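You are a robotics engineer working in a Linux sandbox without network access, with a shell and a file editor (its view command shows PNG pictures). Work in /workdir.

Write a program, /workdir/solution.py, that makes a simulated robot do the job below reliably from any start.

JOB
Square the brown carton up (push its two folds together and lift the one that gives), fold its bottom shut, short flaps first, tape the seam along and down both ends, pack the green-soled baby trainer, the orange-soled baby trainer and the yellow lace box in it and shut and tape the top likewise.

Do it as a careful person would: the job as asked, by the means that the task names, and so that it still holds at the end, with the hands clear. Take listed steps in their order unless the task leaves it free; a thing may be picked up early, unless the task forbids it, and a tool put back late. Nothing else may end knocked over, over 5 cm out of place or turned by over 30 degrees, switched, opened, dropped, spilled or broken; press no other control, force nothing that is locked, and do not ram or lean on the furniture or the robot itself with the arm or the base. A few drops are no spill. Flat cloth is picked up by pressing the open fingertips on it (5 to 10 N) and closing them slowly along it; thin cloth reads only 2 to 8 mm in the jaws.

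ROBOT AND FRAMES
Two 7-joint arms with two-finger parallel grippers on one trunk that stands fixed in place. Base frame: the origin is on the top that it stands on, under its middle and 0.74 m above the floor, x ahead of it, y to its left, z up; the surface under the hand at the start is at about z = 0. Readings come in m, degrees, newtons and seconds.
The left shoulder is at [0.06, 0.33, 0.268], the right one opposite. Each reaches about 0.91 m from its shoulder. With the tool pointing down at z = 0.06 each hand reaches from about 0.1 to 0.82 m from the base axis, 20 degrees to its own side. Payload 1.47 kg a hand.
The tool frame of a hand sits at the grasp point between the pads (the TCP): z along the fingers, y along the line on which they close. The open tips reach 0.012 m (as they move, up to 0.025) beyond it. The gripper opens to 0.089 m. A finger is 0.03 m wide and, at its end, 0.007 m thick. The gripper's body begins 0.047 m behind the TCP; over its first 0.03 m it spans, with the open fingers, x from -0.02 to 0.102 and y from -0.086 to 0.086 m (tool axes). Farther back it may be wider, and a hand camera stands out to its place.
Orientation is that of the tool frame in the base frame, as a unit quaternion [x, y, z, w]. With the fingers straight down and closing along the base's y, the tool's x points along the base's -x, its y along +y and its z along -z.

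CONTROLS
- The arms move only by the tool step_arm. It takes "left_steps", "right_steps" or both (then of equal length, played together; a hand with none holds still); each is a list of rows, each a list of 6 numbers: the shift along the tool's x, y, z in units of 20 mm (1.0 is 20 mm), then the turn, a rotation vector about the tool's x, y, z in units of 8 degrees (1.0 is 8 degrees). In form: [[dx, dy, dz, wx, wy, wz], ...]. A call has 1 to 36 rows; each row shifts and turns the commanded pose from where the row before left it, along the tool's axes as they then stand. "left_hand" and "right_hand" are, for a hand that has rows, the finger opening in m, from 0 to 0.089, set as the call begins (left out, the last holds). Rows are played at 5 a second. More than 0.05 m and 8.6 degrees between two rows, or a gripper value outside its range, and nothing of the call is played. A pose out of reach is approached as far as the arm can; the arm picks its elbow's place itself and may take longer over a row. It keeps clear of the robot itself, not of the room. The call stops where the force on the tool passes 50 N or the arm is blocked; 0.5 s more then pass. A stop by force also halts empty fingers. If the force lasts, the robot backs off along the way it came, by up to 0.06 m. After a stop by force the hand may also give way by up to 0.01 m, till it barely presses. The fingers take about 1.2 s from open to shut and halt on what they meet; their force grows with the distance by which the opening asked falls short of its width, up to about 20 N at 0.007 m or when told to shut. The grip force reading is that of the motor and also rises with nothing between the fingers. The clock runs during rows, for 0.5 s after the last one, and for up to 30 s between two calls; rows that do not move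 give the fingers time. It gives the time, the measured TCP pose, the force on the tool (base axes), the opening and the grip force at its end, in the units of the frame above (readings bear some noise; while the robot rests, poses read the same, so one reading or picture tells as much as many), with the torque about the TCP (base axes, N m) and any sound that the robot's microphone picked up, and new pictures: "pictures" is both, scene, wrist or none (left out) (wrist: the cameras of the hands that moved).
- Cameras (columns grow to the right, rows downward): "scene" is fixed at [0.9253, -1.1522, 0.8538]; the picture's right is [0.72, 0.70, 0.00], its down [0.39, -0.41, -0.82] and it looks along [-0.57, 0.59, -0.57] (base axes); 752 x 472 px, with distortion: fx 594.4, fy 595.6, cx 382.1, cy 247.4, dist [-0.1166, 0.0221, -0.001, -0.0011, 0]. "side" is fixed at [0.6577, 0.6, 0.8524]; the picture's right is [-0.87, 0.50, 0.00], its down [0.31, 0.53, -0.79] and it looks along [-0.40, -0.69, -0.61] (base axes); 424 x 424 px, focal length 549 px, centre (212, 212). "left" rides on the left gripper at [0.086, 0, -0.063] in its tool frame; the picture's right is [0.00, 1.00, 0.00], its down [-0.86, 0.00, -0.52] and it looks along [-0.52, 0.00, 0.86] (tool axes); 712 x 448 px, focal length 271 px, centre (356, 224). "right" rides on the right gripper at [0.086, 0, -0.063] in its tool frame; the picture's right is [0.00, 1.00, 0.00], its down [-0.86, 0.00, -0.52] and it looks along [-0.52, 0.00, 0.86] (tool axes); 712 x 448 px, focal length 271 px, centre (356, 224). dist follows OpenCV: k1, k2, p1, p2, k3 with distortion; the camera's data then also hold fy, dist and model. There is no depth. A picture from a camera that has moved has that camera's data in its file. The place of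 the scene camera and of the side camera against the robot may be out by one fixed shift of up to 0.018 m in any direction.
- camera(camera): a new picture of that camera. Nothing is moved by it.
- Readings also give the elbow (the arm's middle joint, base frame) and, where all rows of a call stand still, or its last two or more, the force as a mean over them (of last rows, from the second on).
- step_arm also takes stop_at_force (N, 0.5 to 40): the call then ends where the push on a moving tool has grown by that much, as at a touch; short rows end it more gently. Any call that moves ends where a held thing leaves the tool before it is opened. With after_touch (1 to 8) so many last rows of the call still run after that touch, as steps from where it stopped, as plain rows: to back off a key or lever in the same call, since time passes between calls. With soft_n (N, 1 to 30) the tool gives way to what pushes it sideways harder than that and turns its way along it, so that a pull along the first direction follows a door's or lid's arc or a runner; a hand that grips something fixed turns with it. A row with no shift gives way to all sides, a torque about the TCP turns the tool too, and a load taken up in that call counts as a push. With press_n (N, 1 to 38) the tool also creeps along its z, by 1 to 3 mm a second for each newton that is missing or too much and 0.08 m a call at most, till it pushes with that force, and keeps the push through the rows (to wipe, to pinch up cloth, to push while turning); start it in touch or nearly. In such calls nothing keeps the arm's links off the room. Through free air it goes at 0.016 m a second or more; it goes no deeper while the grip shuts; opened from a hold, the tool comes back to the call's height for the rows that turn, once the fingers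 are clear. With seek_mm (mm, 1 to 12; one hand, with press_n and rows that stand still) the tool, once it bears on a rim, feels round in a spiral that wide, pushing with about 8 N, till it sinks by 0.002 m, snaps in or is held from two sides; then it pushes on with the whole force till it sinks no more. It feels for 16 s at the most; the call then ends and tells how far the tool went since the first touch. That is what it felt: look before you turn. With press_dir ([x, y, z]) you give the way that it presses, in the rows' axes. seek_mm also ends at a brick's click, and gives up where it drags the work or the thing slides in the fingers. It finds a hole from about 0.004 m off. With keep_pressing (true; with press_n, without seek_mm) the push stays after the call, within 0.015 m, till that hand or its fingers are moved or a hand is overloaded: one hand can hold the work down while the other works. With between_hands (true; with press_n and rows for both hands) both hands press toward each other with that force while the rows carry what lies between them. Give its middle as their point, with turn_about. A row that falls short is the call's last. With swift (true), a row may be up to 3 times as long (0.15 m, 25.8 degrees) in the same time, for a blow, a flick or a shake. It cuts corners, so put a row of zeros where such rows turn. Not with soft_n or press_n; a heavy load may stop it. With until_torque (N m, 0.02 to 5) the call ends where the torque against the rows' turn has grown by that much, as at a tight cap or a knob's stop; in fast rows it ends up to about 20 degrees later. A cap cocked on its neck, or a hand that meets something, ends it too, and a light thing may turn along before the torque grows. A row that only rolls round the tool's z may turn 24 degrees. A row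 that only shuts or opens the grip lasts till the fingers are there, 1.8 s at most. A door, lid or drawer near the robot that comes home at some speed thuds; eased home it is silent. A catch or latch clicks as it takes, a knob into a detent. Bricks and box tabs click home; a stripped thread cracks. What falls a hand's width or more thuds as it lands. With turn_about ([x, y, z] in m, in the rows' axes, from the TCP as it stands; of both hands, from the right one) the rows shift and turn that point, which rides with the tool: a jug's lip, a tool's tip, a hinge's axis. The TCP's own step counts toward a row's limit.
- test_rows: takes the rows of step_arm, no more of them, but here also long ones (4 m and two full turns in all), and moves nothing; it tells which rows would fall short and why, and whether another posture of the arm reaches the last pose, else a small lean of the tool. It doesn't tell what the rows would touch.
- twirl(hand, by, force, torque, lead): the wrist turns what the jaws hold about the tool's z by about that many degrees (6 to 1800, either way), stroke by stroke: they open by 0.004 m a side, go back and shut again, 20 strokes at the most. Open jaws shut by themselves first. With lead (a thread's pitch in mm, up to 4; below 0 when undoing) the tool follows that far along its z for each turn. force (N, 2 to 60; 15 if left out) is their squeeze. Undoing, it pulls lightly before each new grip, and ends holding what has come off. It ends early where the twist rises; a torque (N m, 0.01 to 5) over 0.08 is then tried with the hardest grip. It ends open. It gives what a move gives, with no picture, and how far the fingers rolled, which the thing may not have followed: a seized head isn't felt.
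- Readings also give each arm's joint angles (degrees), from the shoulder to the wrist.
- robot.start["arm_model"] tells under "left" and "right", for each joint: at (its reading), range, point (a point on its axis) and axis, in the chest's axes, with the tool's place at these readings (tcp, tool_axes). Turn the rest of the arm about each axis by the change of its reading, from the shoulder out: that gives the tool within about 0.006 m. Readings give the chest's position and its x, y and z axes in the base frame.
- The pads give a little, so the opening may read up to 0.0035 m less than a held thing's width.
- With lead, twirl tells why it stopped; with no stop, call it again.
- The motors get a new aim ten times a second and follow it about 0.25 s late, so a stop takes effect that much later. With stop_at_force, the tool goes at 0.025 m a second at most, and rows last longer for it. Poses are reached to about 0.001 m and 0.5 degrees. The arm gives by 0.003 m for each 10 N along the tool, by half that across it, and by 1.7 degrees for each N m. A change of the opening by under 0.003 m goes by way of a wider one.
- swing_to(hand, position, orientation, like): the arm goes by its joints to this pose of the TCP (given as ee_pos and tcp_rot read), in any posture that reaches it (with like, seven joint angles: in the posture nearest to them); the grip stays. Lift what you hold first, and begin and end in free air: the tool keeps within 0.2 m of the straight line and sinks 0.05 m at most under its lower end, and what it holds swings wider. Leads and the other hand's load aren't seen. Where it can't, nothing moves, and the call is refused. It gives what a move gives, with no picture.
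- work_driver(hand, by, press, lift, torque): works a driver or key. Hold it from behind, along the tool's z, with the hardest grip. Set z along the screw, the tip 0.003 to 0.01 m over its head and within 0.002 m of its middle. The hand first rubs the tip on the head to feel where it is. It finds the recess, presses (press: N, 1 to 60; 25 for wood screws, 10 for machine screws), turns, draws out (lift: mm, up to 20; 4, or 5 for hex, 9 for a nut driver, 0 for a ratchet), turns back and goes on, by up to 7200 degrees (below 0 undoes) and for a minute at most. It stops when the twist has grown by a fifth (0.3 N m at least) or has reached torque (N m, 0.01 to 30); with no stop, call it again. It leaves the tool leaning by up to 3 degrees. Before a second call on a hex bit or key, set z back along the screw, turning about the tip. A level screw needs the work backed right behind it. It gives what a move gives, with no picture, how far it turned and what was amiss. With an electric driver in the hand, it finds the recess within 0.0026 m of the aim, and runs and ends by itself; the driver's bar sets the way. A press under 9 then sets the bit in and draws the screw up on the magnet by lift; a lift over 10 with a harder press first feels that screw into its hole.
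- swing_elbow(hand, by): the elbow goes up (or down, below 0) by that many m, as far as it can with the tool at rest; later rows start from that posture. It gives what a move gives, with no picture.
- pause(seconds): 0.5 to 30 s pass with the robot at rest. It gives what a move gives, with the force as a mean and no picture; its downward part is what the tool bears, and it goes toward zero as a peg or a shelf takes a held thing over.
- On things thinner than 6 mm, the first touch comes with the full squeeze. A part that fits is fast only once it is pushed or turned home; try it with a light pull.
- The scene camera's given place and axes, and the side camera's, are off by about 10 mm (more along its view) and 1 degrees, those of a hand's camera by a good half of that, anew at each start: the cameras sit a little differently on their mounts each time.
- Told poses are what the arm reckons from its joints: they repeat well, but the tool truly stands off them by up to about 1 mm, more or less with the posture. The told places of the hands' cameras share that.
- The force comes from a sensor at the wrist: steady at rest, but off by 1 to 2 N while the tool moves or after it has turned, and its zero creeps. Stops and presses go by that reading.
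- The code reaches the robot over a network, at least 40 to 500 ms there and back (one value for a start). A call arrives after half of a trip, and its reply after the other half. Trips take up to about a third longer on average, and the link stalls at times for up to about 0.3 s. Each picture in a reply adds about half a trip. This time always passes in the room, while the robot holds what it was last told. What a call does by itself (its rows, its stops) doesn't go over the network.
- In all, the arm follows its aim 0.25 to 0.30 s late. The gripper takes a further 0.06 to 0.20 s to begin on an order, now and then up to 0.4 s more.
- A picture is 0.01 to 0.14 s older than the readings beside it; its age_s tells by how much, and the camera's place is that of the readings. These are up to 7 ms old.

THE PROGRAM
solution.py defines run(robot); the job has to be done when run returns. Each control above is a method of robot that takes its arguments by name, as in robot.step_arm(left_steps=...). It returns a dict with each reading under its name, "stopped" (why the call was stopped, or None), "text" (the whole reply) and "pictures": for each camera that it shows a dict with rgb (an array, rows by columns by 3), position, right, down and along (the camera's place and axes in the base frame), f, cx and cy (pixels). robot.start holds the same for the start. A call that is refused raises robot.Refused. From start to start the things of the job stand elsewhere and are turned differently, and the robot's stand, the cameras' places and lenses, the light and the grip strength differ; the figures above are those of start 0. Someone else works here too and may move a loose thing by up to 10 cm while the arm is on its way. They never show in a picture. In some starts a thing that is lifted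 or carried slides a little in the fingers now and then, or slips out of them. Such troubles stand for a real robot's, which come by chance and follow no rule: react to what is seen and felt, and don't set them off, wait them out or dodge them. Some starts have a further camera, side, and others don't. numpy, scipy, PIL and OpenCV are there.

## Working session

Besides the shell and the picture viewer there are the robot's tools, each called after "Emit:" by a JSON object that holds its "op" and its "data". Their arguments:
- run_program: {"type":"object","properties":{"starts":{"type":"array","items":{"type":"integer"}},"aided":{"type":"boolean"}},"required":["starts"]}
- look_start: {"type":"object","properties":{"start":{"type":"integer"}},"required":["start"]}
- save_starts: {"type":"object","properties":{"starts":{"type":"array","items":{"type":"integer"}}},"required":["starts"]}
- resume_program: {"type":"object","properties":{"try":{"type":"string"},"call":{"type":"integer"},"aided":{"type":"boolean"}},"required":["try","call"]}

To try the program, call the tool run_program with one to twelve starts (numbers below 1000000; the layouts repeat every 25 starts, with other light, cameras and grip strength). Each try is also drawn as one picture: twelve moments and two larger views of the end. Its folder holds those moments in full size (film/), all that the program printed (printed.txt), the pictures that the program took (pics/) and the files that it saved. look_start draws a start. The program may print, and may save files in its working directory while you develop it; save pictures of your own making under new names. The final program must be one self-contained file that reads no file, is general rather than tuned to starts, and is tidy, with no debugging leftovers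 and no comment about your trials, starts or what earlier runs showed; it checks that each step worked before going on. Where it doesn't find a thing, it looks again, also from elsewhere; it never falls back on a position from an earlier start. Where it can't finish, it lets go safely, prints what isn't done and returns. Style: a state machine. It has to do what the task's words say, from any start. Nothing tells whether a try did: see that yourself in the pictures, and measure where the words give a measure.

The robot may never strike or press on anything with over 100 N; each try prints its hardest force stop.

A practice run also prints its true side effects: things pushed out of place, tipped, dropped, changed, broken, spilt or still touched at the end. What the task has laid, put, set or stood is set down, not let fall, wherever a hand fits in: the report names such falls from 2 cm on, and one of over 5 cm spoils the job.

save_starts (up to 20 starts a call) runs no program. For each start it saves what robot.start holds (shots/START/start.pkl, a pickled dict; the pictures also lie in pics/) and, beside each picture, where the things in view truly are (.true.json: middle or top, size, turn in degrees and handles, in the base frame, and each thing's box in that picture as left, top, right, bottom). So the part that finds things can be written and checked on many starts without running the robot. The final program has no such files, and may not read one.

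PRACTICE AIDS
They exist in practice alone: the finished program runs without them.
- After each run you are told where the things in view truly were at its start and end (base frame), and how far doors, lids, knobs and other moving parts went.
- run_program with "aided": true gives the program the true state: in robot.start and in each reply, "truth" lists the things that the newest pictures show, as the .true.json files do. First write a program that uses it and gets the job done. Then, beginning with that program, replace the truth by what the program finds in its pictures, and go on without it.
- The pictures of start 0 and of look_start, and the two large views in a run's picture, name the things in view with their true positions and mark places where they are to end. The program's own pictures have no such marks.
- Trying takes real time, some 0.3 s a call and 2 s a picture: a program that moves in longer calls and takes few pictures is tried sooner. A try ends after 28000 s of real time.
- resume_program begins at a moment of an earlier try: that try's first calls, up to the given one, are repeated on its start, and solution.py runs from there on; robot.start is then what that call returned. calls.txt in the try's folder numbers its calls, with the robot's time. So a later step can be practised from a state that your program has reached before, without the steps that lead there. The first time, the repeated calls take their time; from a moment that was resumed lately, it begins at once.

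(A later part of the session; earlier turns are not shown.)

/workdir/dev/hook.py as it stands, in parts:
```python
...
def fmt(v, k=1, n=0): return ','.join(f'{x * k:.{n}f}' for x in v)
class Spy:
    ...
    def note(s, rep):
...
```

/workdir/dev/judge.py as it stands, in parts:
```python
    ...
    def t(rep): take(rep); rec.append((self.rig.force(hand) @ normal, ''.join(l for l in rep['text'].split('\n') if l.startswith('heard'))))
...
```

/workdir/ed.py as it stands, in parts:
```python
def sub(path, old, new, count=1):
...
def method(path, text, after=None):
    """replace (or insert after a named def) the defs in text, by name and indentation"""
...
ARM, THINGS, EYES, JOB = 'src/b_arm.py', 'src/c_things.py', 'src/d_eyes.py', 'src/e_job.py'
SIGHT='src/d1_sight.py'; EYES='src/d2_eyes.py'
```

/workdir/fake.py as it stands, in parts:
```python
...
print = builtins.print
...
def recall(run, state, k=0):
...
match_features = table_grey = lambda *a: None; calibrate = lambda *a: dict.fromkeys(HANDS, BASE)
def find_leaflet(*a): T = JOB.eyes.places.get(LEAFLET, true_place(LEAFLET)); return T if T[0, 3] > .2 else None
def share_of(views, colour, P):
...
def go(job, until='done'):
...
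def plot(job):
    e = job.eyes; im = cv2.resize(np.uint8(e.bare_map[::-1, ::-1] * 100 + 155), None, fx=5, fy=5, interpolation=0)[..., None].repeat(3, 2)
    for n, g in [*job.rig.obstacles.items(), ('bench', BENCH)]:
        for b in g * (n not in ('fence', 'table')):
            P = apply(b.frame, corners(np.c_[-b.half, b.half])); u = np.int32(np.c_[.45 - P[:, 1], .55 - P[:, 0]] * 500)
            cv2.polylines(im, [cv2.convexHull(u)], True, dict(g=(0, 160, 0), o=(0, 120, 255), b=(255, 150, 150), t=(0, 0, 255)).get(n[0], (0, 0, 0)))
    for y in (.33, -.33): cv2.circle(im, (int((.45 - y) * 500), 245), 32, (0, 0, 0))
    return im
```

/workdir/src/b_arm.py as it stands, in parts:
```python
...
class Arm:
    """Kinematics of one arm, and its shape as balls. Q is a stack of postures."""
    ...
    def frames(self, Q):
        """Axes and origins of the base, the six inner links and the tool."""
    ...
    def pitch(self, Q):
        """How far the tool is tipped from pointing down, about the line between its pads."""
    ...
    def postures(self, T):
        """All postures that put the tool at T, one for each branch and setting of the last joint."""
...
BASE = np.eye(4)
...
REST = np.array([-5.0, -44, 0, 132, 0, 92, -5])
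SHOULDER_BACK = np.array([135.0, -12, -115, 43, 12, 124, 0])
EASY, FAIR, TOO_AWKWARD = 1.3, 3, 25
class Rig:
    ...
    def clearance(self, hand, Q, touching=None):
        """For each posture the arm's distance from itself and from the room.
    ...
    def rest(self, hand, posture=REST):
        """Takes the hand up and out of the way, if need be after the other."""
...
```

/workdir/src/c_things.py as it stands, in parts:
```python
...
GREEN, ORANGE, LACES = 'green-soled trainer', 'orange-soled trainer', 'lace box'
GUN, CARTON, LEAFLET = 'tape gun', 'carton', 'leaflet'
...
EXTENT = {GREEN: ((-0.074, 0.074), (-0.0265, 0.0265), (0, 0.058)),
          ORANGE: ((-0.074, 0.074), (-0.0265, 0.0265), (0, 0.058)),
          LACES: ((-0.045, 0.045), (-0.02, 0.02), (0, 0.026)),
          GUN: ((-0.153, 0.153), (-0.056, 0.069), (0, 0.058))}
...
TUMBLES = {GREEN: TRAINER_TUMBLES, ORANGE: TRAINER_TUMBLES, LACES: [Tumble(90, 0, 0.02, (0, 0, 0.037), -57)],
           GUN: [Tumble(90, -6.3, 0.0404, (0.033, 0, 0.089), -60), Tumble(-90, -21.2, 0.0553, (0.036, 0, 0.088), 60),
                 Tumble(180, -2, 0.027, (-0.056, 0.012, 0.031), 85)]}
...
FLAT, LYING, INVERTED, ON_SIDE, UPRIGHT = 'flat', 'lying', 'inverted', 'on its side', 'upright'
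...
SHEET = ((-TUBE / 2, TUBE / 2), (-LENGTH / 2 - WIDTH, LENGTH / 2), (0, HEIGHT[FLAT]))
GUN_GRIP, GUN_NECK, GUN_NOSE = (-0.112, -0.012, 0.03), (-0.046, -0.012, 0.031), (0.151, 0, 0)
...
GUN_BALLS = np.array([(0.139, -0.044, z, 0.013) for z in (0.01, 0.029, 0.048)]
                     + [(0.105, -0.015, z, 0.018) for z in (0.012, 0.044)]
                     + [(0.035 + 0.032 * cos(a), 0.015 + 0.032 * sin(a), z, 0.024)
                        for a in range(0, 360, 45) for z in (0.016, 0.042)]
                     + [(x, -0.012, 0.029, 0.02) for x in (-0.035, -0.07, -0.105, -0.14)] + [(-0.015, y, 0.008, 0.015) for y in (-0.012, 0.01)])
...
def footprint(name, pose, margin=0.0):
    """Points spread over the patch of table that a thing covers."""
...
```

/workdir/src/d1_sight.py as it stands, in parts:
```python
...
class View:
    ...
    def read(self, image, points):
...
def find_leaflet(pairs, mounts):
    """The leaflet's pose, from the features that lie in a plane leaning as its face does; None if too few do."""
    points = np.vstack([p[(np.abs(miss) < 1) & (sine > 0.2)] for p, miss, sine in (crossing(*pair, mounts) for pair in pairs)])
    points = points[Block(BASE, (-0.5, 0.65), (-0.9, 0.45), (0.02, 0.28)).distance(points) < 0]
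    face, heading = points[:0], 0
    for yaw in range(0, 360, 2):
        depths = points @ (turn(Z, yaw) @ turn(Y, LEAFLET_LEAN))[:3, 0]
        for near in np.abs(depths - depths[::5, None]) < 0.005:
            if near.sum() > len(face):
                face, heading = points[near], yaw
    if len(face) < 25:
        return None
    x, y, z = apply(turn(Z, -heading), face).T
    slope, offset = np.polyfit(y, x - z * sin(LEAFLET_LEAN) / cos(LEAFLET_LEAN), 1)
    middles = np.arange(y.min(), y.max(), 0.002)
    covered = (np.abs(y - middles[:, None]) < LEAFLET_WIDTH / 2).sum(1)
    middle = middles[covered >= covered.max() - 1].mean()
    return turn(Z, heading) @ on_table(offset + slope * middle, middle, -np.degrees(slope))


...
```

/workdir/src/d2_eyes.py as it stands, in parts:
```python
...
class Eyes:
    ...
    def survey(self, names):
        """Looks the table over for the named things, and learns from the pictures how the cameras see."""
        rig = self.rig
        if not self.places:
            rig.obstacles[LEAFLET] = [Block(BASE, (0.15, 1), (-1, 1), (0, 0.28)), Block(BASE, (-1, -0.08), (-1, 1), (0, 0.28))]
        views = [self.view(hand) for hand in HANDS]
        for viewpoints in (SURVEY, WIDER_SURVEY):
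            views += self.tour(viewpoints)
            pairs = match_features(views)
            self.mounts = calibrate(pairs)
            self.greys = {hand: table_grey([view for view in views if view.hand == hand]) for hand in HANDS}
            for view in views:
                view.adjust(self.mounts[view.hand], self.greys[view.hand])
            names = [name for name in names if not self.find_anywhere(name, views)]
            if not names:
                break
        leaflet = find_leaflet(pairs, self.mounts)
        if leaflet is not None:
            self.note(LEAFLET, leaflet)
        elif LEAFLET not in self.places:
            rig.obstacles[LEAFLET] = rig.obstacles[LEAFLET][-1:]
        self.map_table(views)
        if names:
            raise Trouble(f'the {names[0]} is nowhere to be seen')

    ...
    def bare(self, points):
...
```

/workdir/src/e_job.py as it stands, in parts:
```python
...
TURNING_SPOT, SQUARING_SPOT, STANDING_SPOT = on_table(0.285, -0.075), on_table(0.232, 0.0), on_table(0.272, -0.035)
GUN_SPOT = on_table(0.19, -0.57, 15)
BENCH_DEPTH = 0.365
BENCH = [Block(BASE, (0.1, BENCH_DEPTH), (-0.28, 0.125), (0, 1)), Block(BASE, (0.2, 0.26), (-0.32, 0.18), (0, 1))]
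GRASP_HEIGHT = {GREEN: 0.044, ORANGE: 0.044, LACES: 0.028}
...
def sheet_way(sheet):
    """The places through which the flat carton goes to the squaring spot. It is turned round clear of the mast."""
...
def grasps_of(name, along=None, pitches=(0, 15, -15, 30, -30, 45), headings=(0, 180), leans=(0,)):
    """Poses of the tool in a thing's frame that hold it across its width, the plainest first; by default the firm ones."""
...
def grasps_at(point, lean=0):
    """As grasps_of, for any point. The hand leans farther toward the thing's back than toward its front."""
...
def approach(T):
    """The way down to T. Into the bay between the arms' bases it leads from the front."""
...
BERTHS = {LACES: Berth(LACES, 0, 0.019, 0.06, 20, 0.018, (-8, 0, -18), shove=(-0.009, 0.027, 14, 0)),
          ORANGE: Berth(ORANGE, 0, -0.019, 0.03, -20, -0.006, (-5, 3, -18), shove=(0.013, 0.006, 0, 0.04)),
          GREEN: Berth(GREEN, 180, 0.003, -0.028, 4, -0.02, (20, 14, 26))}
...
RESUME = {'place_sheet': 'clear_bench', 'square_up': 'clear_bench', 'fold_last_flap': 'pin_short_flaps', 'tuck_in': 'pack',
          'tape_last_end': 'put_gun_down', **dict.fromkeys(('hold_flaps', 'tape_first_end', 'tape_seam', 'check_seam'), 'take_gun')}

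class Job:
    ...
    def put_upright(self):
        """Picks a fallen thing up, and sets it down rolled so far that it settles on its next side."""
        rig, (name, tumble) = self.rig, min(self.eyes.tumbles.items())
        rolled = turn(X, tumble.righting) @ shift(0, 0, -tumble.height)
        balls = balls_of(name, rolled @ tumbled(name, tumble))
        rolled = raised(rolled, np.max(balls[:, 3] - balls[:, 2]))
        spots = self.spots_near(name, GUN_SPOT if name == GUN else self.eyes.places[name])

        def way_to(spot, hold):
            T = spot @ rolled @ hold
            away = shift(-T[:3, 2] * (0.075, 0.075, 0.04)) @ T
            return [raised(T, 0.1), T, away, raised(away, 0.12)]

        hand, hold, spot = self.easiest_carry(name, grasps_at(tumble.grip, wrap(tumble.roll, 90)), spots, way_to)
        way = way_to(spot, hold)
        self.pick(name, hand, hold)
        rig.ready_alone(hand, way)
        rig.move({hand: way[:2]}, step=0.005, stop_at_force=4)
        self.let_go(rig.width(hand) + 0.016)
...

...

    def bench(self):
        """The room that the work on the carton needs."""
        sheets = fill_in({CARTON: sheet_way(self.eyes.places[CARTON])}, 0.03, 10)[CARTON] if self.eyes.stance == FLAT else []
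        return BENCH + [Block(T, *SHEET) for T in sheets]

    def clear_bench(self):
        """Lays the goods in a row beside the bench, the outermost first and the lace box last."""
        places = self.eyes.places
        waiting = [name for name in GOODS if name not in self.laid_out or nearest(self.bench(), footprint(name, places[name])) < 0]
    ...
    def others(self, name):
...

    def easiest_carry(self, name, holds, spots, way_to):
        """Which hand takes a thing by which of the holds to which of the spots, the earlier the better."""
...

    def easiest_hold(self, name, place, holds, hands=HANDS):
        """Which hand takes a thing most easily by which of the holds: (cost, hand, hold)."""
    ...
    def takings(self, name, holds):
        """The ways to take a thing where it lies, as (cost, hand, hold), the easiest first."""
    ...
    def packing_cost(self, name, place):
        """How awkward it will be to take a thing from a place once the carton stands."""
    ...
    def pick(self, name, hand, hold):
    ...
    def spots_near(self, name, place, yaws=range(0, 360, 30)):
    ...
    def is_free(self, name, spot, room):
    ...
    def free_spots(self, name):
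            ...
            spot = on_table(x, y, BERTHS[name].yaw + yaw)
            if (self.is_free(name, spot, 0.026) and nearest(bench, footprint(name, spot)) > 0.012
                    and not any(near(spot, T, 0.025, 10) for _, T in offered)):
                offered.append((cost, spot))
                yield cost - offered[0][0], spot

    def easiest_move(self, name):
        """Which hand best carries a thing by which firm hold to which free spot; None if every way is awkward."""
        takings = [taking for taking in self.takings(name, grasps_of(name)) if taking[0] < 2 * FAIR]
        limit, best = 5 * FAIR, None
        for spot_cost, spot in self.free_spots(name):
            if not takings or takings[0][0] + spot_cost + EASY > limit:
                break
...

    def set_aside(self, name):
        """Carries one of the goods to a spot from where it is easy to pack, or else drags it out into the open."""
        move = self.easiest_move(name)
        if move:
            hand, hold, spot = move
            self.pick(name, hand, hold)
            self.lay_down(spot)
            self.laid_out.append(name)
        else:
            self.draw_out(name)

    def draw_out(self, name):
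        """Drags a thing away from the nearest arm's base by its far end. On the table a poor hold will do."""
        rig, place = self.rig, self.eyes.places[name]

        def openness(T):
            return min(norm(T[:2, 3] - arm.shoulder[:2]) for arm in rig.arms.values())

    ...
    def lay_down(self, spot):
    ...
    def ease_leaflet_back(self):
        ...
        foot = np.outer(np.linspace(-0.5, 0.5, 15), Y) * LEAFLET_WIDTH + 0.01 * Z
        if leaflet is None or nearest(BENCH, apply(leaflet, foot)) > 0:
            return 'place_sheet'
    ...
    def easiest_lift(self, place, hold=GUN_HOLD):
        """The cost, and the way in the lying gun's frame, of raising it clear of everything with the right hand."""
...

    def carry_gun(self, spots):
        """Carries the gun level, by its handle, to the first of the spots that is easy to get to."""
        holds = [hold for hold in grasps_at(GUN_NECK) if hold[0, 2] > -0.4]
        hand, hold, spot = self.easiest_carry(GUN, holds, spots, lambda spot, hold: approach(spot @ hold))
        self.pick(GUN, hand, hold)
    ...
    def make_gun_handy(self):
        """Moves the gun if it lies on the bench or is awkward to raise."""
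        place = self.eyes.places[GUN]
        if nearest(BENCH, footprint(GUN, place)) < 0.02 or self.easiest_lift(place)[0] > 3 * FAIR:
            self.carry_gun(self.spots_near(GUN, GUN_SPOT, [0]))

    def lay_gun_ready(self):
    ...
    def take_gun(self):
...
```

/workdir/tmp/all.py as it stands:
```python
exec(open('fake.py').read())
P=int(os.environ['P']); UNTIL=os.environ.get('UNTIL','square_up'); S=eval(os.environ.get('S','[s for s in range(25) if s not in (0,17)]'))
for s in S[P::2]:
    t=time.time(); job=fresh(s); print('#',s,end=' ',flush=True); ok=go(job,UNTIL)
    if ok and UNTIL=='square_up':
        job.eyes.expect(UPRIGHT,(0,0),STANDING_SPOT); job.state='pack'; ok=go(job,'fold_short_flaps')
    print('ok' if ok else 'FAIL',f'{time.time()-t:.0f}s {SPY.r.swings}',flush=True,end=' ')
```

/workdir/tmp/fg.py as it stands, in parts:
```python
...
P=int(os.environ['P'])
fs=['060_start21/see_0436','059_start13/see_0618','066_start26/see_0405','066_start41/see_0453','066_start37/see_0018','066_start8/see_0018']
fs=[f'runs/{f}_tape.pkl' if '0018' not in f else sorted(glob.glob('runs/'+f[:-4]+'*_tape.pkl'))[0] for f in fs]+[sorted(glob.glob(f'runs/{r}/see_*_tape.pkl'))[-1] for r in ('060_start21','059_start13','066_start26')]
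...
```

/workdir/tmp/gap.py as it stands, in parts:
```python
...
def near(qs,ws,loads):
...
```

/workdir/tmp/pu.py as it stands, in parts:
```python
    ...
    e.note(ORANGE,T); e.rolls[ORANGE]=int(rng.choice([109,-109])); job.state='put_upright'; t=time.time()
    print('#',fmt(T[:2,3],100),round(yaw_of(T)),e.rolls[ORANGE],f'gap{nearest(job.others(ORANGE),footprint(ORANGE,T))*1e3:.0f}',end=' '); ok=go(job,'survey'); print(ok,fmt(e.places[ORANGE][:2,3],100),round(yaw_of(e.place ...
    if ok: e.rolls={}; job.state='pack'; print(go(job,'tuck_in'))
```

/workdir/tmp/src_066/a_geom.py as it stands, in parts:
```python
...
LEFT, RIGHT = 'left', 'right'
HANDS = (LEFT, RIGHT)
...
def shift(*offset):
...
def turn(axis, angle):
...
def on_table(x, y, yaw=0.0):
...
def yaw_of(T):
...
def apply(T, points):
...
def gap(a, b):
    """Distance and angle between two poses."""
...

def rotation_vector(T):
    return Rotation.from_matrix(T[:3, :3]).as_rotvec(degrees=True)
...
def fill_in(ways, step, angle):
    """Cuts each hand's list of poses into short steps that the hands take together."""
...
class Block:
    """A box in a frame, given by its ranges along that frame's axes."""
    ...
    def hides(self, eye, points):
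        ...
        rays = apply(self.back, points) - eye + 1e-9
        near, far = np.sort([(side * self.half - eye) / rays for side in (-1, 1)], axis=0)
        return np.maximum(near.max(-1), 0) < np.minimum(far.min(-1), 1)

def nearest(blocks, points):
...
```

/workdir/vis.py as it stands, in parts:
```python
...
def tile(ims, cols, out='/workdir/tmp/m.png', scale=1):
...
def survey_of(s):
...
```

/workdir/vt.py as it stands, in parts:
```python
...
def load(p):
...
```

```bash
cd /workdir && python3 - <<'EOF'
from ed import *
sub('src/a_geom.py', "def rotation_vector(T):", "def near(a, b, distance, angle):\n    return np.less_equal(gap(a, b), (distance, angle)).all()\n\n\ndef rotation_vector(T):")
sub('src/a_geom.py', "        near, far = np.sort(", "        entering, leaving = np.sort(")
sub('src/a_geom.py', "np.maximum(near.max(-1), 0) < np.minimum(far.min(-1), 1)", "np.maximum(entering.max(-1), 0) < np.minimum(leaving.min(-1), 1)")
sub(SIGHT, """        for near in np.abs(depths - depths[::5, None]) < 0.005:
            if near.sum() > len(face):
                face, heading = points[near], yaw""", """        for in_plane in np.abs(depths - depths[::5, None]) < 0.005:
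            if in_plane.sum() > len(face):
                face, heading = points[in_plane], yaw""")
EOF
cat > tmp/gc.py <<'EOF'
exec(open('fake.py').read())
P=int(os.environ['P']); tell=lambda *a:0; once=lambda *a:0
for k in eval(os.environ.get('K','range(24)'))[P::2]:
    job=recall('066_start'+['27','28','30','34'][k//2%4],'check_seam'); e=job.eyes; rng=np.random.default_rng(k); job.home[GUN]=e.places[GUN]; t=time.time()
    while True:
        T=on_table(rng.uniform(.08,.42),rng.uniform(-.72,-.3),rng.uniform(-180,180))
        if nearest(job.others(GUN),apply(T,GUN_BALLS[:,:3]))>.026: break
    i=rng.choice([-1,-1,0,1,1,2]); e.tumbles={GUN:TUMBLES[GUN][i]} if i>=0 else {}; e.note(GUN,T)
    print('#',k,fmt(T[:2,3],100),f'{yaw_of(T):.0f}',i,end=' ')
    try:
        for _ in range(5):
            if not e.tumbles: break
            old=e.places[GUN]; r=job.put_upright(); 
            if 'SLID' in globals() and SLID.pop(): continue
            e.tumbles={GUN:TUMBLES[GUN][1]} if e.tumbles[GUN].roll==180 else {}; e.note(GUN,e.places[GUN]); job.rig.rest(RIGHT)
        job.make_gun_handy(); job.take_gun(); print('ok',end='')
    except Trouble as x: print('EXC',x,[f.name for f in traceback.extract_tb(x.__traceback__)[1:]],end='')
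    print(f' {time.time()-t:.0f}s')
EOF
T=570 ./par tmp/gc.py | cut -c1-200
```

```text
# 0 30,-61 -165 -1 tRp-0>14,-57,15 ok 1s
# 2 17,-59 113 0 tRp-20tRp-20>19,-57,15 ok 3s
# 4 40,-51 171 2 tRp20tRp-40tRp-20>19,-57,15 ok 11s
# 6 26,-58 -47 1 tRp0ok 6s
# 8 19,-31 -65 1 EXC no hand gets at the tape gun ['put_upright', 'easiest_carry'] 2s
# 10 13,-50 -131 0 tRp20tRp20>19,-57,15 ok 6s
# 12 17,-32 -112 -1 EXC no hand gets at the tape gun ['make_gun_handy', 'carry_gun', 'easiest_carry'] 1s
# 14 36,-57 73 0 tRp-0tRp-20>19,-57,15 ok 5s
# 16 27,-54 -146 1 tRp-40tRp20>14,-57,15 ok 10s
# 18 22,-42 -79 0 tRp20tRp20>19,-57,15 ok 6s
# 20 18,-53 -136 -1 ok 2s
# 22 20,-64 -148 -1 ok 2s
# 1 25,-32 -128 1 tRp-40tRp20>14,-57,15 ok 11s
# 3 11,-62 108 2 tRp-0tRp0ok 6s
# 5 18,-70 -42 1 tRp20tRp-20>19,-57,15 ok 3s
# 7 29,-34 99 2 Traceback (most recent call last):
  File "<stdin>", line 13, in <module>
  File "/workdir/src/e_job.py", line 234, in put_upright
    self.pick(name, hand, hold)
    ~~~~~~~~~^^^^^^^^^^^^^^^^^^
  File "/workdir/src/e_job.py", line 328, in pick
    self.grasp(name, hand, hold)
    ~~~~~~~~~~^^^^^^^^^^^^^^^^^^
  File "<string>", line 54, in g
IndexError: index 0 is out of bounds for axis 0 with size 0
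```

```bash
cd /workdir && python3 - <<'EOF'
from ed import *
sub('fake.py', """f"p{Arm(1).pitch(Arm(1).postures(shift(.35,.3,0) @ a[2])[:1])[0]:.0f}\"""", """f"p{np.degrees(np.arcsin(a[2][2, 0])):.0f}\"""")
sub(JOB, """        spots = self.spots_near(name, GUN_SPOT if name == GUN else self.eyes.places[name])
""", """        spots = self.spots_near(GUN, GUN_SPOT) * (name == GUN) + self.spots_near(name, self.eyes.places[name])
""")
sub(JOB, """        place = self.eyes.places[GUN]
        if nearest(BENCH, footprint(GUN, place)) < 0.02 or self.easiest_lift(place)[0] > 3 * FAIR:
            self.carry_gun(self.spots_near(GUN, GUN_SPOT, [0]))
""", """        for _ in HANDS:
            place = self.eyes.places[GUN]
            if nearest(BENCH, footprint(GUN, place)) > 0.02 and self.easiest_lift(place)[0] < 3 * FAIR:
                return
            self.carry_gun(self.spots_near(GUN, GUN_SPOT, [0]) + self.spots_near(GUN, RELAY_SPOT))
""")
sub(JOB, '"""Moves the gun if it lies on the bench or is awkward to raise."""', '"""Moves the gun if it lies on the bench or is awkward to raise, if need be with one hand after the other."""')
sub(JOB, "GUN_SPOT = on_table(0.19, -0.57, 15)", "GUN_SPOT, RELAY_SPOT = on_table(0.19, -0.57, 15), on_table(0.29, -0.38, -90)")
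EOF
K="[8,12,7,9,11,13,15,17,19,21,23,24,25,26,27,28,29,30,31,32,33,34,35,36,37,38,39,40]" T=570 ./par tmp/gc.py | cut -c1-200 | grep -v "^# [0-9]* [-0-9, ]*\(tRp[-0-9]*\)*\(>[-0-9,]* \)\?ok"
```

```text
# 8 19,-31 -65 1 EXC no hand gets at the tape gun ['put_upright', 'easiest_carry'] 3s
# 15 10,-48 -127 2 EXC no hand gets at the tape gun ['put_upright', 'easiest_carry'] 0s
# 12 17,-32 -112 -1 tLp0>29,-38,-60 tLp0>29,-38,-60 tLp0>29,-38,-60 tLp0>29,-38,-60 EXC the right hand does not get at the place of the tape gun ['take_gun', 'gun_way'] 11s
# 17 21,-63 -41 2 tRp20EXC the work is out of reach for the right arm ['put_upright', 'ready_alone', 'ready'] 18s
# 40 33,-43 159 -1 EXC no hand gets at the tape gun ['make_gun_handy', 'carry_gun', 'easiest_carry'] 0s
```

```bash
cd /workdir && python3 - <<'EOF'
from vis import *
ims=[cv2.imread(f'start0/pics/000_{c}.png')[:,:,::-1] for c in ('scene','side')]
ims[1]=cv2.resize(ims[1],(472,472)); cv2.imwrite('tmp/m.png',np.hstack(ims)[:,:,::-1])
A=pickle.load(open('tmp/all_truth.pkl','rb'))
for s in (0,17): print({n[:12]:(fmt(t['centre'],1000),t['yaw']) for n,t in A[s].items() if 'carton ' not in n})
EOF
```

```text
{'brown carton': ('218,-284,2', 102.0), 'green-soled ': ('-10,-635,29', 52.0), 'orange-soled': ('208,-503,29', -66.0), 'yellow lace ': ('250,-601,13', -8.0), 'notebook': ('-201,-695,7', 170.0), 'red tape gun': ('20,146,29', -179.0), 'leaflet': ('-185,-230,0', 90)}
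{'brown carton': ('242,-302,2', 89.0), 'green-soled ': ('102,-622,29', 142.0), 'orange-soled': ('56,-485,29', 88.0), 'yellow lace ': ('289,-590,13', -23.0), 'notebook': ('-201,-695,7', 170.0), 'red tape gun': ('20,146,29', -179.0), 'leaflet': ('-185,-230,0', 90)}
```

View /workdir/tmp/m.png

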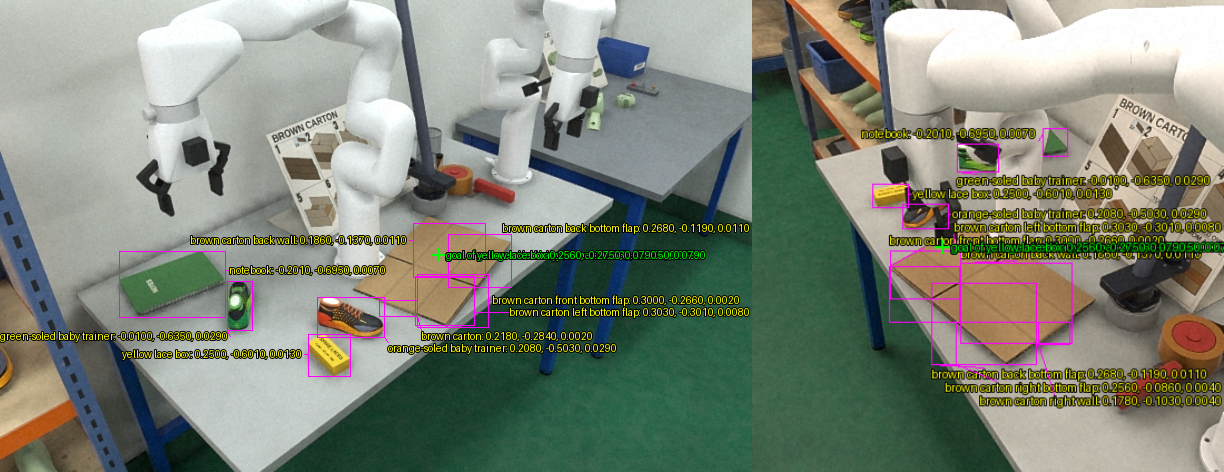

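```bash
cd /workdir && ls -d runs/*_start0 runs/*_start17 | tr '\n' ' '; python3 - <<'EOF'
from vis import *
for s in (0,17):
    vs,tr,pairs,M,G=survey_of(s); L=find_leaflet(pairs,M); print(s,len(vs),None if L is None else (fmt(L[:2,3],1000),yaw_of(L)))
tile([v.rgb for v in vs[:10]],4,scale=.55)
EOF
sed -i 's/return T if T\[0, 3\] > .2 else None/return T/' fake.py; S="[0,17]" UNTIL=done T=400 ./par tmp/all.py | sed 's/# /\n#/g' | cut -c1-200
```

```text
runs/034_start0 runs/058_start17 0 10 None

#0 oRp-30>28,28,0 gRp15l12DRAG>3,-70,142 EXC clear_bench no hand gets at the green-soled trainer [('clear_bench', 267), ('set_aside', 399), ('draw_out', 419)]
FAIL 14s 22 
#17 oRp45    plan grasp 4.7 mut 429 | r 32,-81,-66,159,-50,133,-160 o/r 64,23 lim 15
>28,34,45 gRp0l12DRAG>10,-70,-128 gRp0l0DRAG>25,-70,-128 EXC clear_bench no hand gets at the green-soled trainer [('clear_bench', 267), ('set_aside', 399), ('draw_out', 419)]
FAIL 24s 26 Traceback (most recent call last):
  File "<stdin>", line 3, in <module>
  File "/workdir/vis.py", line 41, in survey_of
    vs=[view(f) for f in sorted(glob.glob(f'/workdir/runs/034_start{s}/pics/*t.png'))]; pairs=match_features(vs); M=calibrate(pairs); G={h:grey_of([v for v in vs if v.hand==h]) for h in HANDS}
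                                                                                                                                           ~~~~~~~^^^^^^^^^^^^^^^^^^^^^^^^^^^^^^
  File "/workdir/vis.py", line 32, in grey_of
    px = np.vstack([cv2.blur(v.rgb, (5, 5))[v.clear][::7] for v in views]).astype(float) + 1; g = np.full(3, 160.)
         ~~~~~~~~~^^^^^^^^^^^^^^^^^^^^^^^^^^^^^^^^^^^^^^^^^^^^^^^^^^^^^^^^
    return _nx.concatenate(arrs, 0, dtype=dtype, casting=casting)
           ~~~~~~~~~~~~~~~^^^^^^^^^^^^^^^^^^^^^^^^^^^^^^^^^^^^^^^
ValueError: need at least one array to concatenate
```

View /workdir/tmp/m.png

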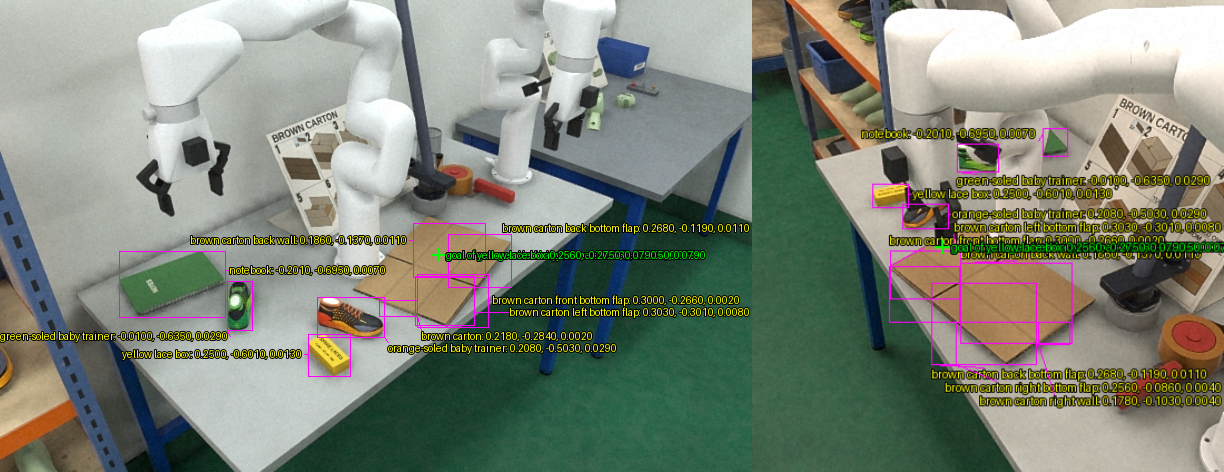

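```bash
cd /workdir && echo "STOP_AT='clear_bench'" > dev/s.py && ./mk judge t s
```

```text
(no output)
```

Emit:
{"op": "run_program", "data": {"starts": [0,17], "aided": true}}

```text
start 0: the program ran to its end; ended at 30 s after 22 calls; force stops 0; side effects: none; picture: runs/070_start0/film.png
truly, at the start (base frame, m): brown carton middle [0.218, -0.284, 0.002], turned 102.0 degrees; green-soled baby trainer middle [-0.01, -0.635, 0.029], turned 52.0 degrees; brown carton inside top [0.256, -0.275, 0.079], turned 102.0 degrees; orange-soled baby trainer middle [0.208, -0.503, 0.029], turned -66.0 degrees; yellow lace box middle [0.25, -0.601, 0.013], turned -8.0 degrees; brown carton back bottom flap middle [0.268, -0.119, 0.011], turned to 0.0 degrees (shut 90.0, open 0.0); brown carton right bottom flap middle [0.256, -0.086, 0.004], turned to -0.0 degrees (shut 90.0, open 0.0); brown carton back wall middle [0.186, -0.137, 0.011], turned to 178.0 degrees (shut 90.0, open 0.0); brown carton right wall middle [0.178, -0.103, 0.004], turned to 2.0 degrees (shut 90.0, open 0.0); brown carton front bottom flap middle [0.3, -0.266, 0.002], turned to 0.0 degrees (shut 90.0, open 0.0); brown carton left bottom flap middle [0.303, -0.301, 0.008], turned to 0.0 degrees (shut 90.0, open 0.0); notebook middle [-0.201, -0.695, 0.007], turned 170.0 degrees
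truly, at the end (base frame, m): brown carton middle [0.218, -0.284, 0.002], turned 102.0 degrees; green-soled baby trainer middle [-0.01, -0.635, 0.029], turned 52.0 degrees; brown carton inside top [0.256, -0.275, 0.079], turned 102.0 degrees; orange-soled baby trainer middle [0.208, -0.503, 0.029], turned -66.0 degrees; yellow lace box middle [0.25, -0.601, 0.013], turned -8.0 degrees
truly, parts that move: brown carton back bottom flap turns from 90 (shut) to 0 (open) degrees: 0 at the start, 0 to 0 on the way, 0 at the end; brown carton right bottom flap turns from 90 (shut) to 0 (open) degrees: -0 at the start, -0 to -0 on the way, -0 at the end; brown carton back wall turns from 90 (shut) to 0 (open) degrees: 178 at the start, 178 to 178 on the way, 178 at the end; brown carton right wall turns from 90 (shut) to 0 (open) degrees: 2 at the start, 2 to 2 on the way, 2 at the end; brown carton front bottom flap turns from 90 (shut) to 0 (open) degrees: 0 at the start, 0 to 0 on the way, 0 at the end; brown carton left bottom flap turns from 90 (shut) to 0 (open) degrees: 0 at the start, 0 to 0 on the way, 0 at the end; brown carton left wall turns from 90 (shut) to 0 (open) degrees: 2 at the start, 2 to 2 on the way, 2 at the end; brown carton left top flap turns from 90 (shut) to 0 (open) degrees: 0 at the start, 0 to 0 on the way, 0 at the end

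start 17: the program ran to its end; ended at 31 s after 22 calls; force stops 0; side effects: none; picture: runs/070_start17/film.png
truly, at the start (base frame, m): brown carton middle [0.242, -0.302, 0.002], turned 89.0 degrees; green-soled baby trainer middle [0.102, -0.622, 0.029], turned 142.0 degrees; brown carton inside top [0.281, -0.303, 0.079], turned 89.0 degrees; orange-soled baby trainer middle [0.056, -0.485, 0.029], turned 88.0 degrees; yellow lace box middle [0.289, -0.59, 0.013], turned -23.0 degrees; brown carton back bottom flap middle [0.328, -0.153, 0.011], turned to 0.0 degrees (shut 90.0, open 0.0); brown carton back wall middle [0.244, -0.152, 0.011], turned to 178.0 degrees (shut 90.0, open 0.0); brown carton back top flap middle [0.16, -0.151, 0.011], turned to 0.0 degrees (shut 90.0, open 0.0); notebook middle [-0.201, -0.695, 0.007], turned 170.0 degrees; brown carton front bottom flap middle [0.325, -0.303, 0.002], turned to 0.0 degrees (shut 90.0, open 0.0); brown carton left bottom flap middle [0.321, -0.338, 0.008], turned to 0.0 degrees (shut 90.0, open 0.0)
truly, at the end (base frame, m): brown carton middle [0.242, -0.302, 0.002], turned 89.0 degrees; green-soled baby trainer middle [0.102, -0.622, 0.029], turned 142.0 degrees; brown carton inside top [0.281, -0.303, 0.079], turned 89.0 degrees; orange-soled baby trainer middle [0.056, -0.485, 0.029], turned 88.0 degrees; yellow lace box middle [0.289, -0.59, 0.013], turned -23.0 degrees; brown carton left wall middle [0.241, -0.337, 0.008], turned to 2.0 degrees (shut 90.0, open 0.0); brown carton left bottom flap middle [0.321, -0.338, 0.008], turned to 0.0 degrees (shut 90.0, open 0.0)
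truly, parts that move: brown carton back bottom flap turns from 90 (shut) to 0 (open) degrees: 0 at the start, 0 to 0 on the way, 0 at the end; brown carton back wall turns from 90 (shut) to 0 (open) degrees: 178 at the start, 178 to 178 on the way, 178 at the end; brown carton back top flap turns from 90 (shut) to 0 (open) degrees: 0 at the start, 0 to 0 on the way, 0 at the end; brown carton front bottom flap turns from 90 (shut) to 0 (open) degrees: 0 at the start, 0 to 0 on the way, 0 at the end; brown carton left bottom flap turns from 90 (shut) to 0 (open) degrees: 0 at the start, 0 to 0 on the way, 0 at the end; brown carton left wall turns from 90 (shut) to 0 (open) degrees: 2 at the start, 2 to 2 on the way, 2 at the end; brown carton left top flap turns from 90 (shut) to 0 (open) degrees: 0 at the start, 0 to 0 on the way, 0 at the end; brown carton front top flap turns from 90 (shut) to 0 (open) degrees: 0 at the start, 0 to 0 on the way, 0 at the end
```

```bash
cd /workdir && cat runs/070_start*/log.txt | cut -c1-150; python3 - <<'EOF'
exec(open('fake.py').read())
ims=[plot(recall(f'070_start{s}','clear_bench')) for s in (0,17)]
fs=sorted(glob.glob('runs/070_start17/pics/*t.png'))[4:12]
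a=np.hstack(ims); b=np.vstack([np.hstack([cv2.resize(cv2.imread(f),(a.shape[1]//4,196),interpolation=cv2.INTER_AREA) for f in fs[i:i+4]]) for i in (0,4)])
cv2.imwrite('tmp/m.png',np.vstack([a[:,:b.shape[1]],b]))
EOF
```

```text
== survey t=0 call 0
    see carton flat 219,-285 -168 n2 q0.77 e -0,1,0  
    see tape g  20,148 -179 n1 q0.95 e -0,-2,-0  
    see lace b  251,-601 -7 n1 q0.96 e 1,-0,1  
    see orange  210,-501 25 n1 q0.84 e 3,1,1  
    SEE green-  -8,-637 148 n1 q0.75 e -3,1,6  
    see leaflet None
== clear_bench t=30 call 22
== survey t=0 call 0
    see carton flat 241,-303 179 n2 q0.82 e 1,1,-0  
    see tape g  73,143 176 n1 q0.97 e -0,-4,0  
    see lace b  288,-591 156 n1 q1.00 e -1,-1,-1  
    see orange  55,-485 178 n1 q0.90 e 1,-0,-0  
    see green-  100,-622 -128 n1 q0.89 e 1,-1,-0  
    see leaflet None
== clear_bench t=31 call 22
```

View /workdir/tmp/m.png

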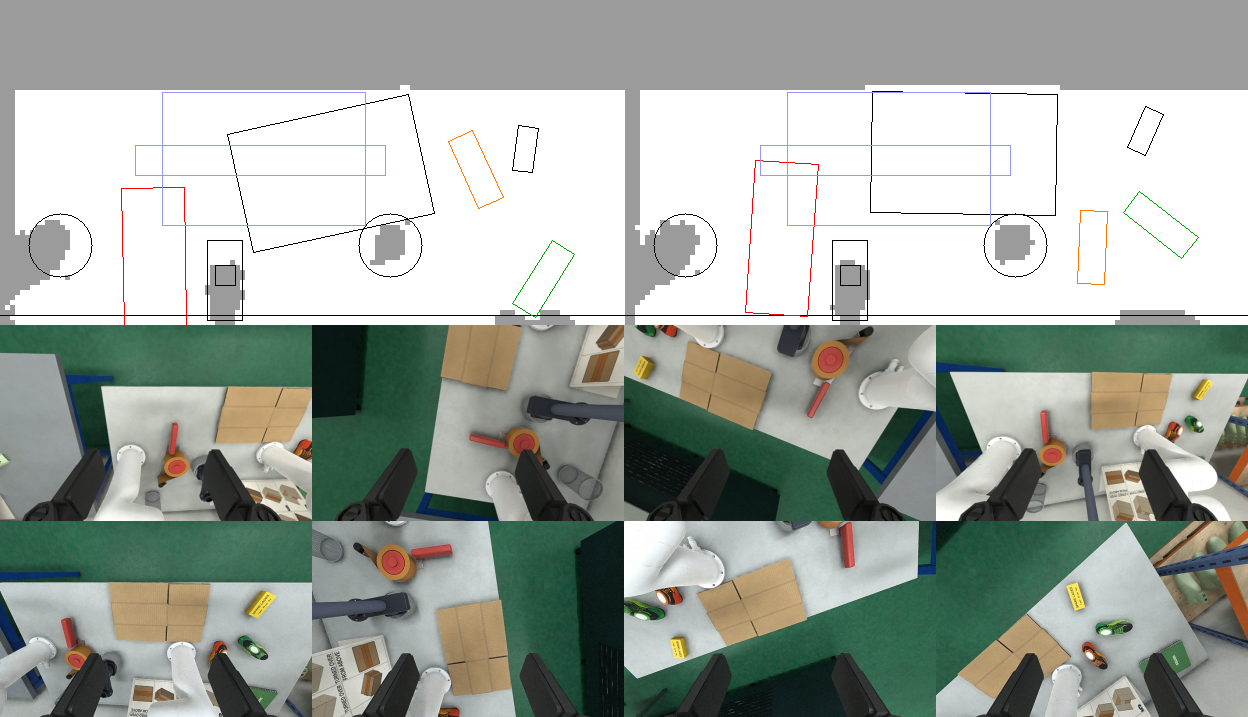

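```bash
cd /workdir && python3 - <<'EOF'
exec(open('fake.py').read())
job=recall('070_start0','clear_bench'); rig=job.rig; a=rig.arms[LEFT]; tell=lambda *a:0
rig.rest(RIGHT); rig.rest(LEFT)
Q=np.linspace(REST,SHOULDER_BACK,9); print(a.frames(Q)[1][:,7].T, *rig.clearance(LEFT,Q),sep='\n')
# cost maps
for name in (GREEN,ORANGE,LACES):
  tk=job.takings(name,grasps_of(name)); print(name,[(f'{c:.1f}',h[0],f'{np.degrees(np.arcsin(o[2,0])):.0f}',int(np.sign(o[0,0]))) for c,h,o in tk[:5]])
  for y in (.37,.33,.29,.25,.21):
    print(y,end=': ')
    for x in (.25,.28):
      for yaw in (-30,0,30):
        S=on_table(x,y,BERTHS[name].yaw+yaw); print(f"{'*' if job.is_free(name,S,.026) else ' '}{job.packing_cost(name,S):.0f}/{min([c+job.easiest_hold(name,S,[o],[h])[0] for c,h,o in tk[:4]]):.0f}",end=' ')
      print('|',end='')
    print()
EOF
```

```text
[[0.309 0.33  0.354 0.383 0.414 0.44  0.456 0.454 0.43 ]
 [0.352 0.34  0.338 0.338 0.331 0.315 0.288 0.253 0.214]
 [0.358 0.41  0.448 0.474 0.493 0.511 0.536 0.571 0.615]]
[0.143 0.138 0.132 0.126 0.119 0.113 0.106 0.099 0.092]
[ 0.051  0.022 -0.019 -0.045 -0.051 -0.039 -0.04  -0.006  0.03 ]
green-soled trainer [('0.2', 'r', '-30', -1), ('0.3', 'r', '30', 1), ('0.3', 'r', '-15', -1), ('0.5', 'r', '45', 1), ('1.7', 'r', '0', -1)]
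0.37:  1/1 *3/25  3/25 | 0/1  2/25  3/25 |
0.33: *2/1 *3/1 *2/25 | 1/1  3/25  1/25 |
0.29: *3/1 *2/1 *1/1 | 2/1  3/1  0/25 |
0.25: *3/1  2/1  0/1 | 1/1  1/1  0/1 |
0.21:  3/1  1/1  1/1 | 1/1  1/1  0/1 |
orange-soled trainer [('0.8', 'r', '-30', 1), ('1.0', 'r', '30', -1), ('2.0', 'r', '45', -1), ('3.3', 'r', '-15', 1), ('3.3', 'r', '15', -1)]
0.37:  4/2 *3/26  3/26 | 1/2  1/26  1/26 |
0.33: *4/2 *3/4 *5/26 | 1/2  1/26  1/26 |
0.29: *3/1 *3/2 *6/4 | 1/1  1/2  1/4 |
0.25: *2/1  2/1  5/2 | 0/1  0/1  1/4 |
0.21:  1/1  1/1  3/1 | 0/1  0/1  1/2 |
lace box [('0.1', 'r', '-15', 1), ('0.2', 'r', '0', 1), ('0.2', 'r', '15', -1), ('0.2', 'r', '0', -1), ('0.5', 'r', '-30', 1)]
0.37:  2/1 *1/25  1/25 | 0/25 *0/25  0/25 |
0.33: *2/1 *1/1 *2/1 |*0/1 *0/1 *0/1 |
0.29: *1/1 *1/1 *2/1 |*0/1 *0/1 *0/1 |
0.25: *1/1 *1/1 *2/1 |*0/1 *0/1 *0/1 |
0.21: *0/0 *0/1 *1/1 |*1/1 *1/1 *0/1 |
```

```bash
cd /workdir && python3 - <<'EOF'
from ed import *
sub(EYES, "Block(BASE, (-1, -0.08), (-1, 1), (0, 0.28))", "Block(BASE, (-1, -0.15), (-1, 1), (0, 0.28))")
EOF
cat > tmp/B.py <<'EOF'
exec(open('fake.py').read())
s=[0,17][int(os.environ['P'])]; job=recall(f'070_start{s}','clear_bench'); job.rig.obstacles[LEAFLET]=[Block(BASE, (-1, -0.15), (-1, 1), (0, 0.28))]; t=time.time()
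print('#',s,go(job,os.environ.get('UNTIL','done')),f'{time.time()-t:.0f}s'); cv2.imwrite(f'tmp/p{s}.png',plot(job))
EOF
T=570 ./par tmp/B.py | cut -c1-220
```

```text
oRp-30>27,28,0 gRp30l0DRAG>1,-71,148 EXC clear_bench no hand gets at the green-soled trainer [('clear_bench', 267), ('set_aside', 399), ('draw_out', 419)]
# 0 False 11s
oRp58l-12DRAG>21,-48,178 oRp-15>27,25,0 gRp0>27,34,180 lRp29l12DRAG>29,-67,156 EXC clear_bench no hand gets at the lace box [('clear_bench', 267), ('set_aside', 399), ('draw_out', 419)]
# 17 False 24s
```

```bash
cd /workdir && cat ed.py | head -30; python3 - <<'EOF'
from ed import *
method(JOB, '''    def bench(self):
        """The room that the work with the carton and the gun needs."""
        room = [BENCH, Block(GUN_SPOT, *np.add(EXTENT[GUN], (-0.025, 0.025)))]
        if self.eyes.stance == FLAT:
            sheets = fill_in({CARTON: sheet_way(self.eyes.places[CARTON])}, 0.03, 10)[CARTON]
            room += [SQUARING_STRIP, *(Block(T, *SHEET) for T in sheets)]
        return room
''')
sub(JOB, "BENCH = [Block(BASE, (0.1, BENCH_DEPTH), (-0.28, 0.125), (0, 1)), Block(BASE, (0.2, 0.26), (-0.32, 0.18), (0, 1))]",
 "BENCH, SQUARING_STRIP = Block(BASE, (0.1, BENCH_DEPTH), (-0.28, 0.125), (0, 1)), Block(BASE, (0.2, 0.26), (-0.32, 0.18), (0, 1))")
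sub(JOB, "nearest(BENCH, apply(leaflet, foot))", "nearest([BENCH], apply(leaflet, foot))")
sub(JOB, "nearest(BENCH, footprint(GUN, place))", "nearest([BENCH, SQUARING_STRIP], footprint(GUN, place))")
method(JOB, '''    def spots_near(self, name, place, yaws=range(0, 360, 30), shunning=()):
        """Free spots for a thing, the nearest to the place first."""
        offsets = sorted(itertools.product(np.arange(-0.2, 0.21, 0.05), repeat=2), key=norm)
        spots = (shift(*offset, 0) @ place @ turn(Z, yaw) for offset in offsets for yaw in yaws)
        return list(itertools.islice((spot for spot in spots if self.is_free(name, spot, 0.03, shunning)), 120))
''')
method(JOB, '''    def is_free(self, name, spot, room, shunning=()):
        patch = footprint(name, spot)
        return (self.eyes.bare(footprint(name, spot, 0.016)) and nearest(self.others(name), patch) > room
                and all(nearest([block], patch) > 0.012 for block in shunning))
''')
sub(JOB, """            if (self.is_free(name, spot, 0.026) and nearest(bench, footprint(name, spot)) > 0.012
                    and not any(near(spot, T, 0.025, 10) for _, T in offered)):
""", """            if self.is_free(name, spot, 0.026, bench) and not any(near(spot, T, 0.025, 10) for _, T in offered):
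""")
sub(JOB, """    def easiest_move(self, name):
        \"\"\"Which hand best carries a thing by which firm hold to which free spot; None if every way is awkward.\"\"\"
        takings = [taking for taking in self.takings(name, grasps_of(name)) if taking[0] < 2 * FAIR]
""", """    def easiest_move(self, name, takings):
        \"\"\"Which hand best carries a thing by which hold to which spot in the row; None if every way is awkward.\"\"\"
""")
sub(JOB, "            if not takings or takings[0][0] + spot_cost + EASY > limit:", "            if takings[0][0] + spot_cost + EASY > limit:")
method(JOB, '''    def set_aside(self, name):
        """Carries one of the goods into the row, from where it is easy to pack; if that is full, just off the bench."""
        place, bench = self.eyes.places[name], self.bench()
        takings = [taking for taking in self.takings(name, grasps_of(name)) if taking[0] < 2 * FAIR]
        if not takings:
            return self.draw_out(name)
        move = self.easiest_move(name, takings)
        if not move and nearest(bench, footprint(name, place)) < 0:
            move = self.easiest_carry(name, grasps_of(name), self.spots_near(name, place, shunning=bench))
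        if move:
            self.carry(name, *move)
        self.laid_out.append(name)

    def carry(self, name, hand, hold, spot):
        self.pick(name, hand, hold)
        self.lay_down(spot)
''')
sub(JOB, "    def easiest_carry(self, name, holds, spots, way_to):", "    def easiest_carry(self, name, holds, spots, way_to=lambda spot, hold: approach(spot @ hold)):")
method(JOB, '''    def carry_gun(self, spots):
        """Carries the gun level, by its handle, to the first of the spots that is easy to get to."""
        self.carry(GUN, *self.easiest_carry(GUN, grasps_at(GUN_NECK), spots))
''')
sub('fake.py', "('bench', BENCH)", "('bench', [BENCH, SQUARING_STRIP])")
EOF
T=570 ./par tmp/B.py | cut -c1-220
```

```text
def sub(path, old, new, count=1):
    s = open('/workdir/' + path).read()
    assert s.count(old) >= 1, ('missing', path, old[:70])
    assert count != 1 or s.count(old) == 1, ('ambiguous', path, old[:70])
    open('/workdir/' + path, 'w').write(s.replace(old, new))
def method(path, text, after=None):
    """replace (or insert after a named def) the defs in text, by name and indentation"""
    import re
    s = open('/workdir/' + path).read(); text = text.strip('\n'); ind = len(text) - len(text.lstrip(' '))
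    def span(name):
        m = list(re.finditer(r'^%sdef %s\(' % (' ' * ind, name), s, re.M))
        if not m: return None
        assert len(m) == 1, name
        e = re.search(r'\n+(?= {0,%d}\S)|\n*\Z' % ind, s[m[0].end():]); return m[0].start(), m[0].end() + e.start()
    for part in re.split(r'\n+(?=%sdef )' % (' ' * ind), text):
        name = re.match(r' *def (\w+)', part)[1]; sp = span(name)
        if sp: s = s[:sp[0]] + part + s[sp[1]:]
        else: e = span(after)[1]; s = s[:e] + ('\n\n' if ind else '\n\n\n') + part + s[e:]
        after = name
    open('/workdir/' + path, 'w').write(s)
def drop(path, name, ind=4):
    import re
    s = open('/workdir/' + path).read(); m = re.search(r'^%sdef %s\(' % (' ' * ind, name), s, re.M)
    e = re.search(r'\n+(?= {0,%d}\S)|\n*\Z' % ind, s[m.end():]); open('/workdir/' + path, 'w').write(s[:m.start()].rstrip('\n') + s[m.end() + e.start():])
ARM, THINGS, EYES, JOB = 'src/b_arm.py', 'src/c_things.py', 'src/d_eyes.py', 'src/e_job.py'
SIGHT='src/d1_sight.py'; EYES='src/d2_eyes.py'
oRp-30>27,28,0 gRp30>4,-74,178 lRp15    plan lay_down 6.3 mut 35 | r 72,67,21,32,-34,81,85 o/r 148,27 lim 35
>27,37,-180 tRp40>14,-57,15 tRp40>14,-57,15     plan between_hands 6.8 mut 177 | l 26,-50,17,157,21,61,120 o/r 71,72 lim 15 | r 82,-82,-35,161,-38,85,160 o/r 68,68 lim 10
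tRp40>14,-57,15 tRp40>14,-57,15 EXC take_gun the right hand does not get at the place of the tape gun [('take_gun', 764), ('gun_way', 777)]
# 0 False 18s
EXC clear_bench no hand gets at the orange-soled trainer [('clear_bench', 270), ('set_aside', 402), ('easiest_carry', 288)]
# 17 False 7s
```

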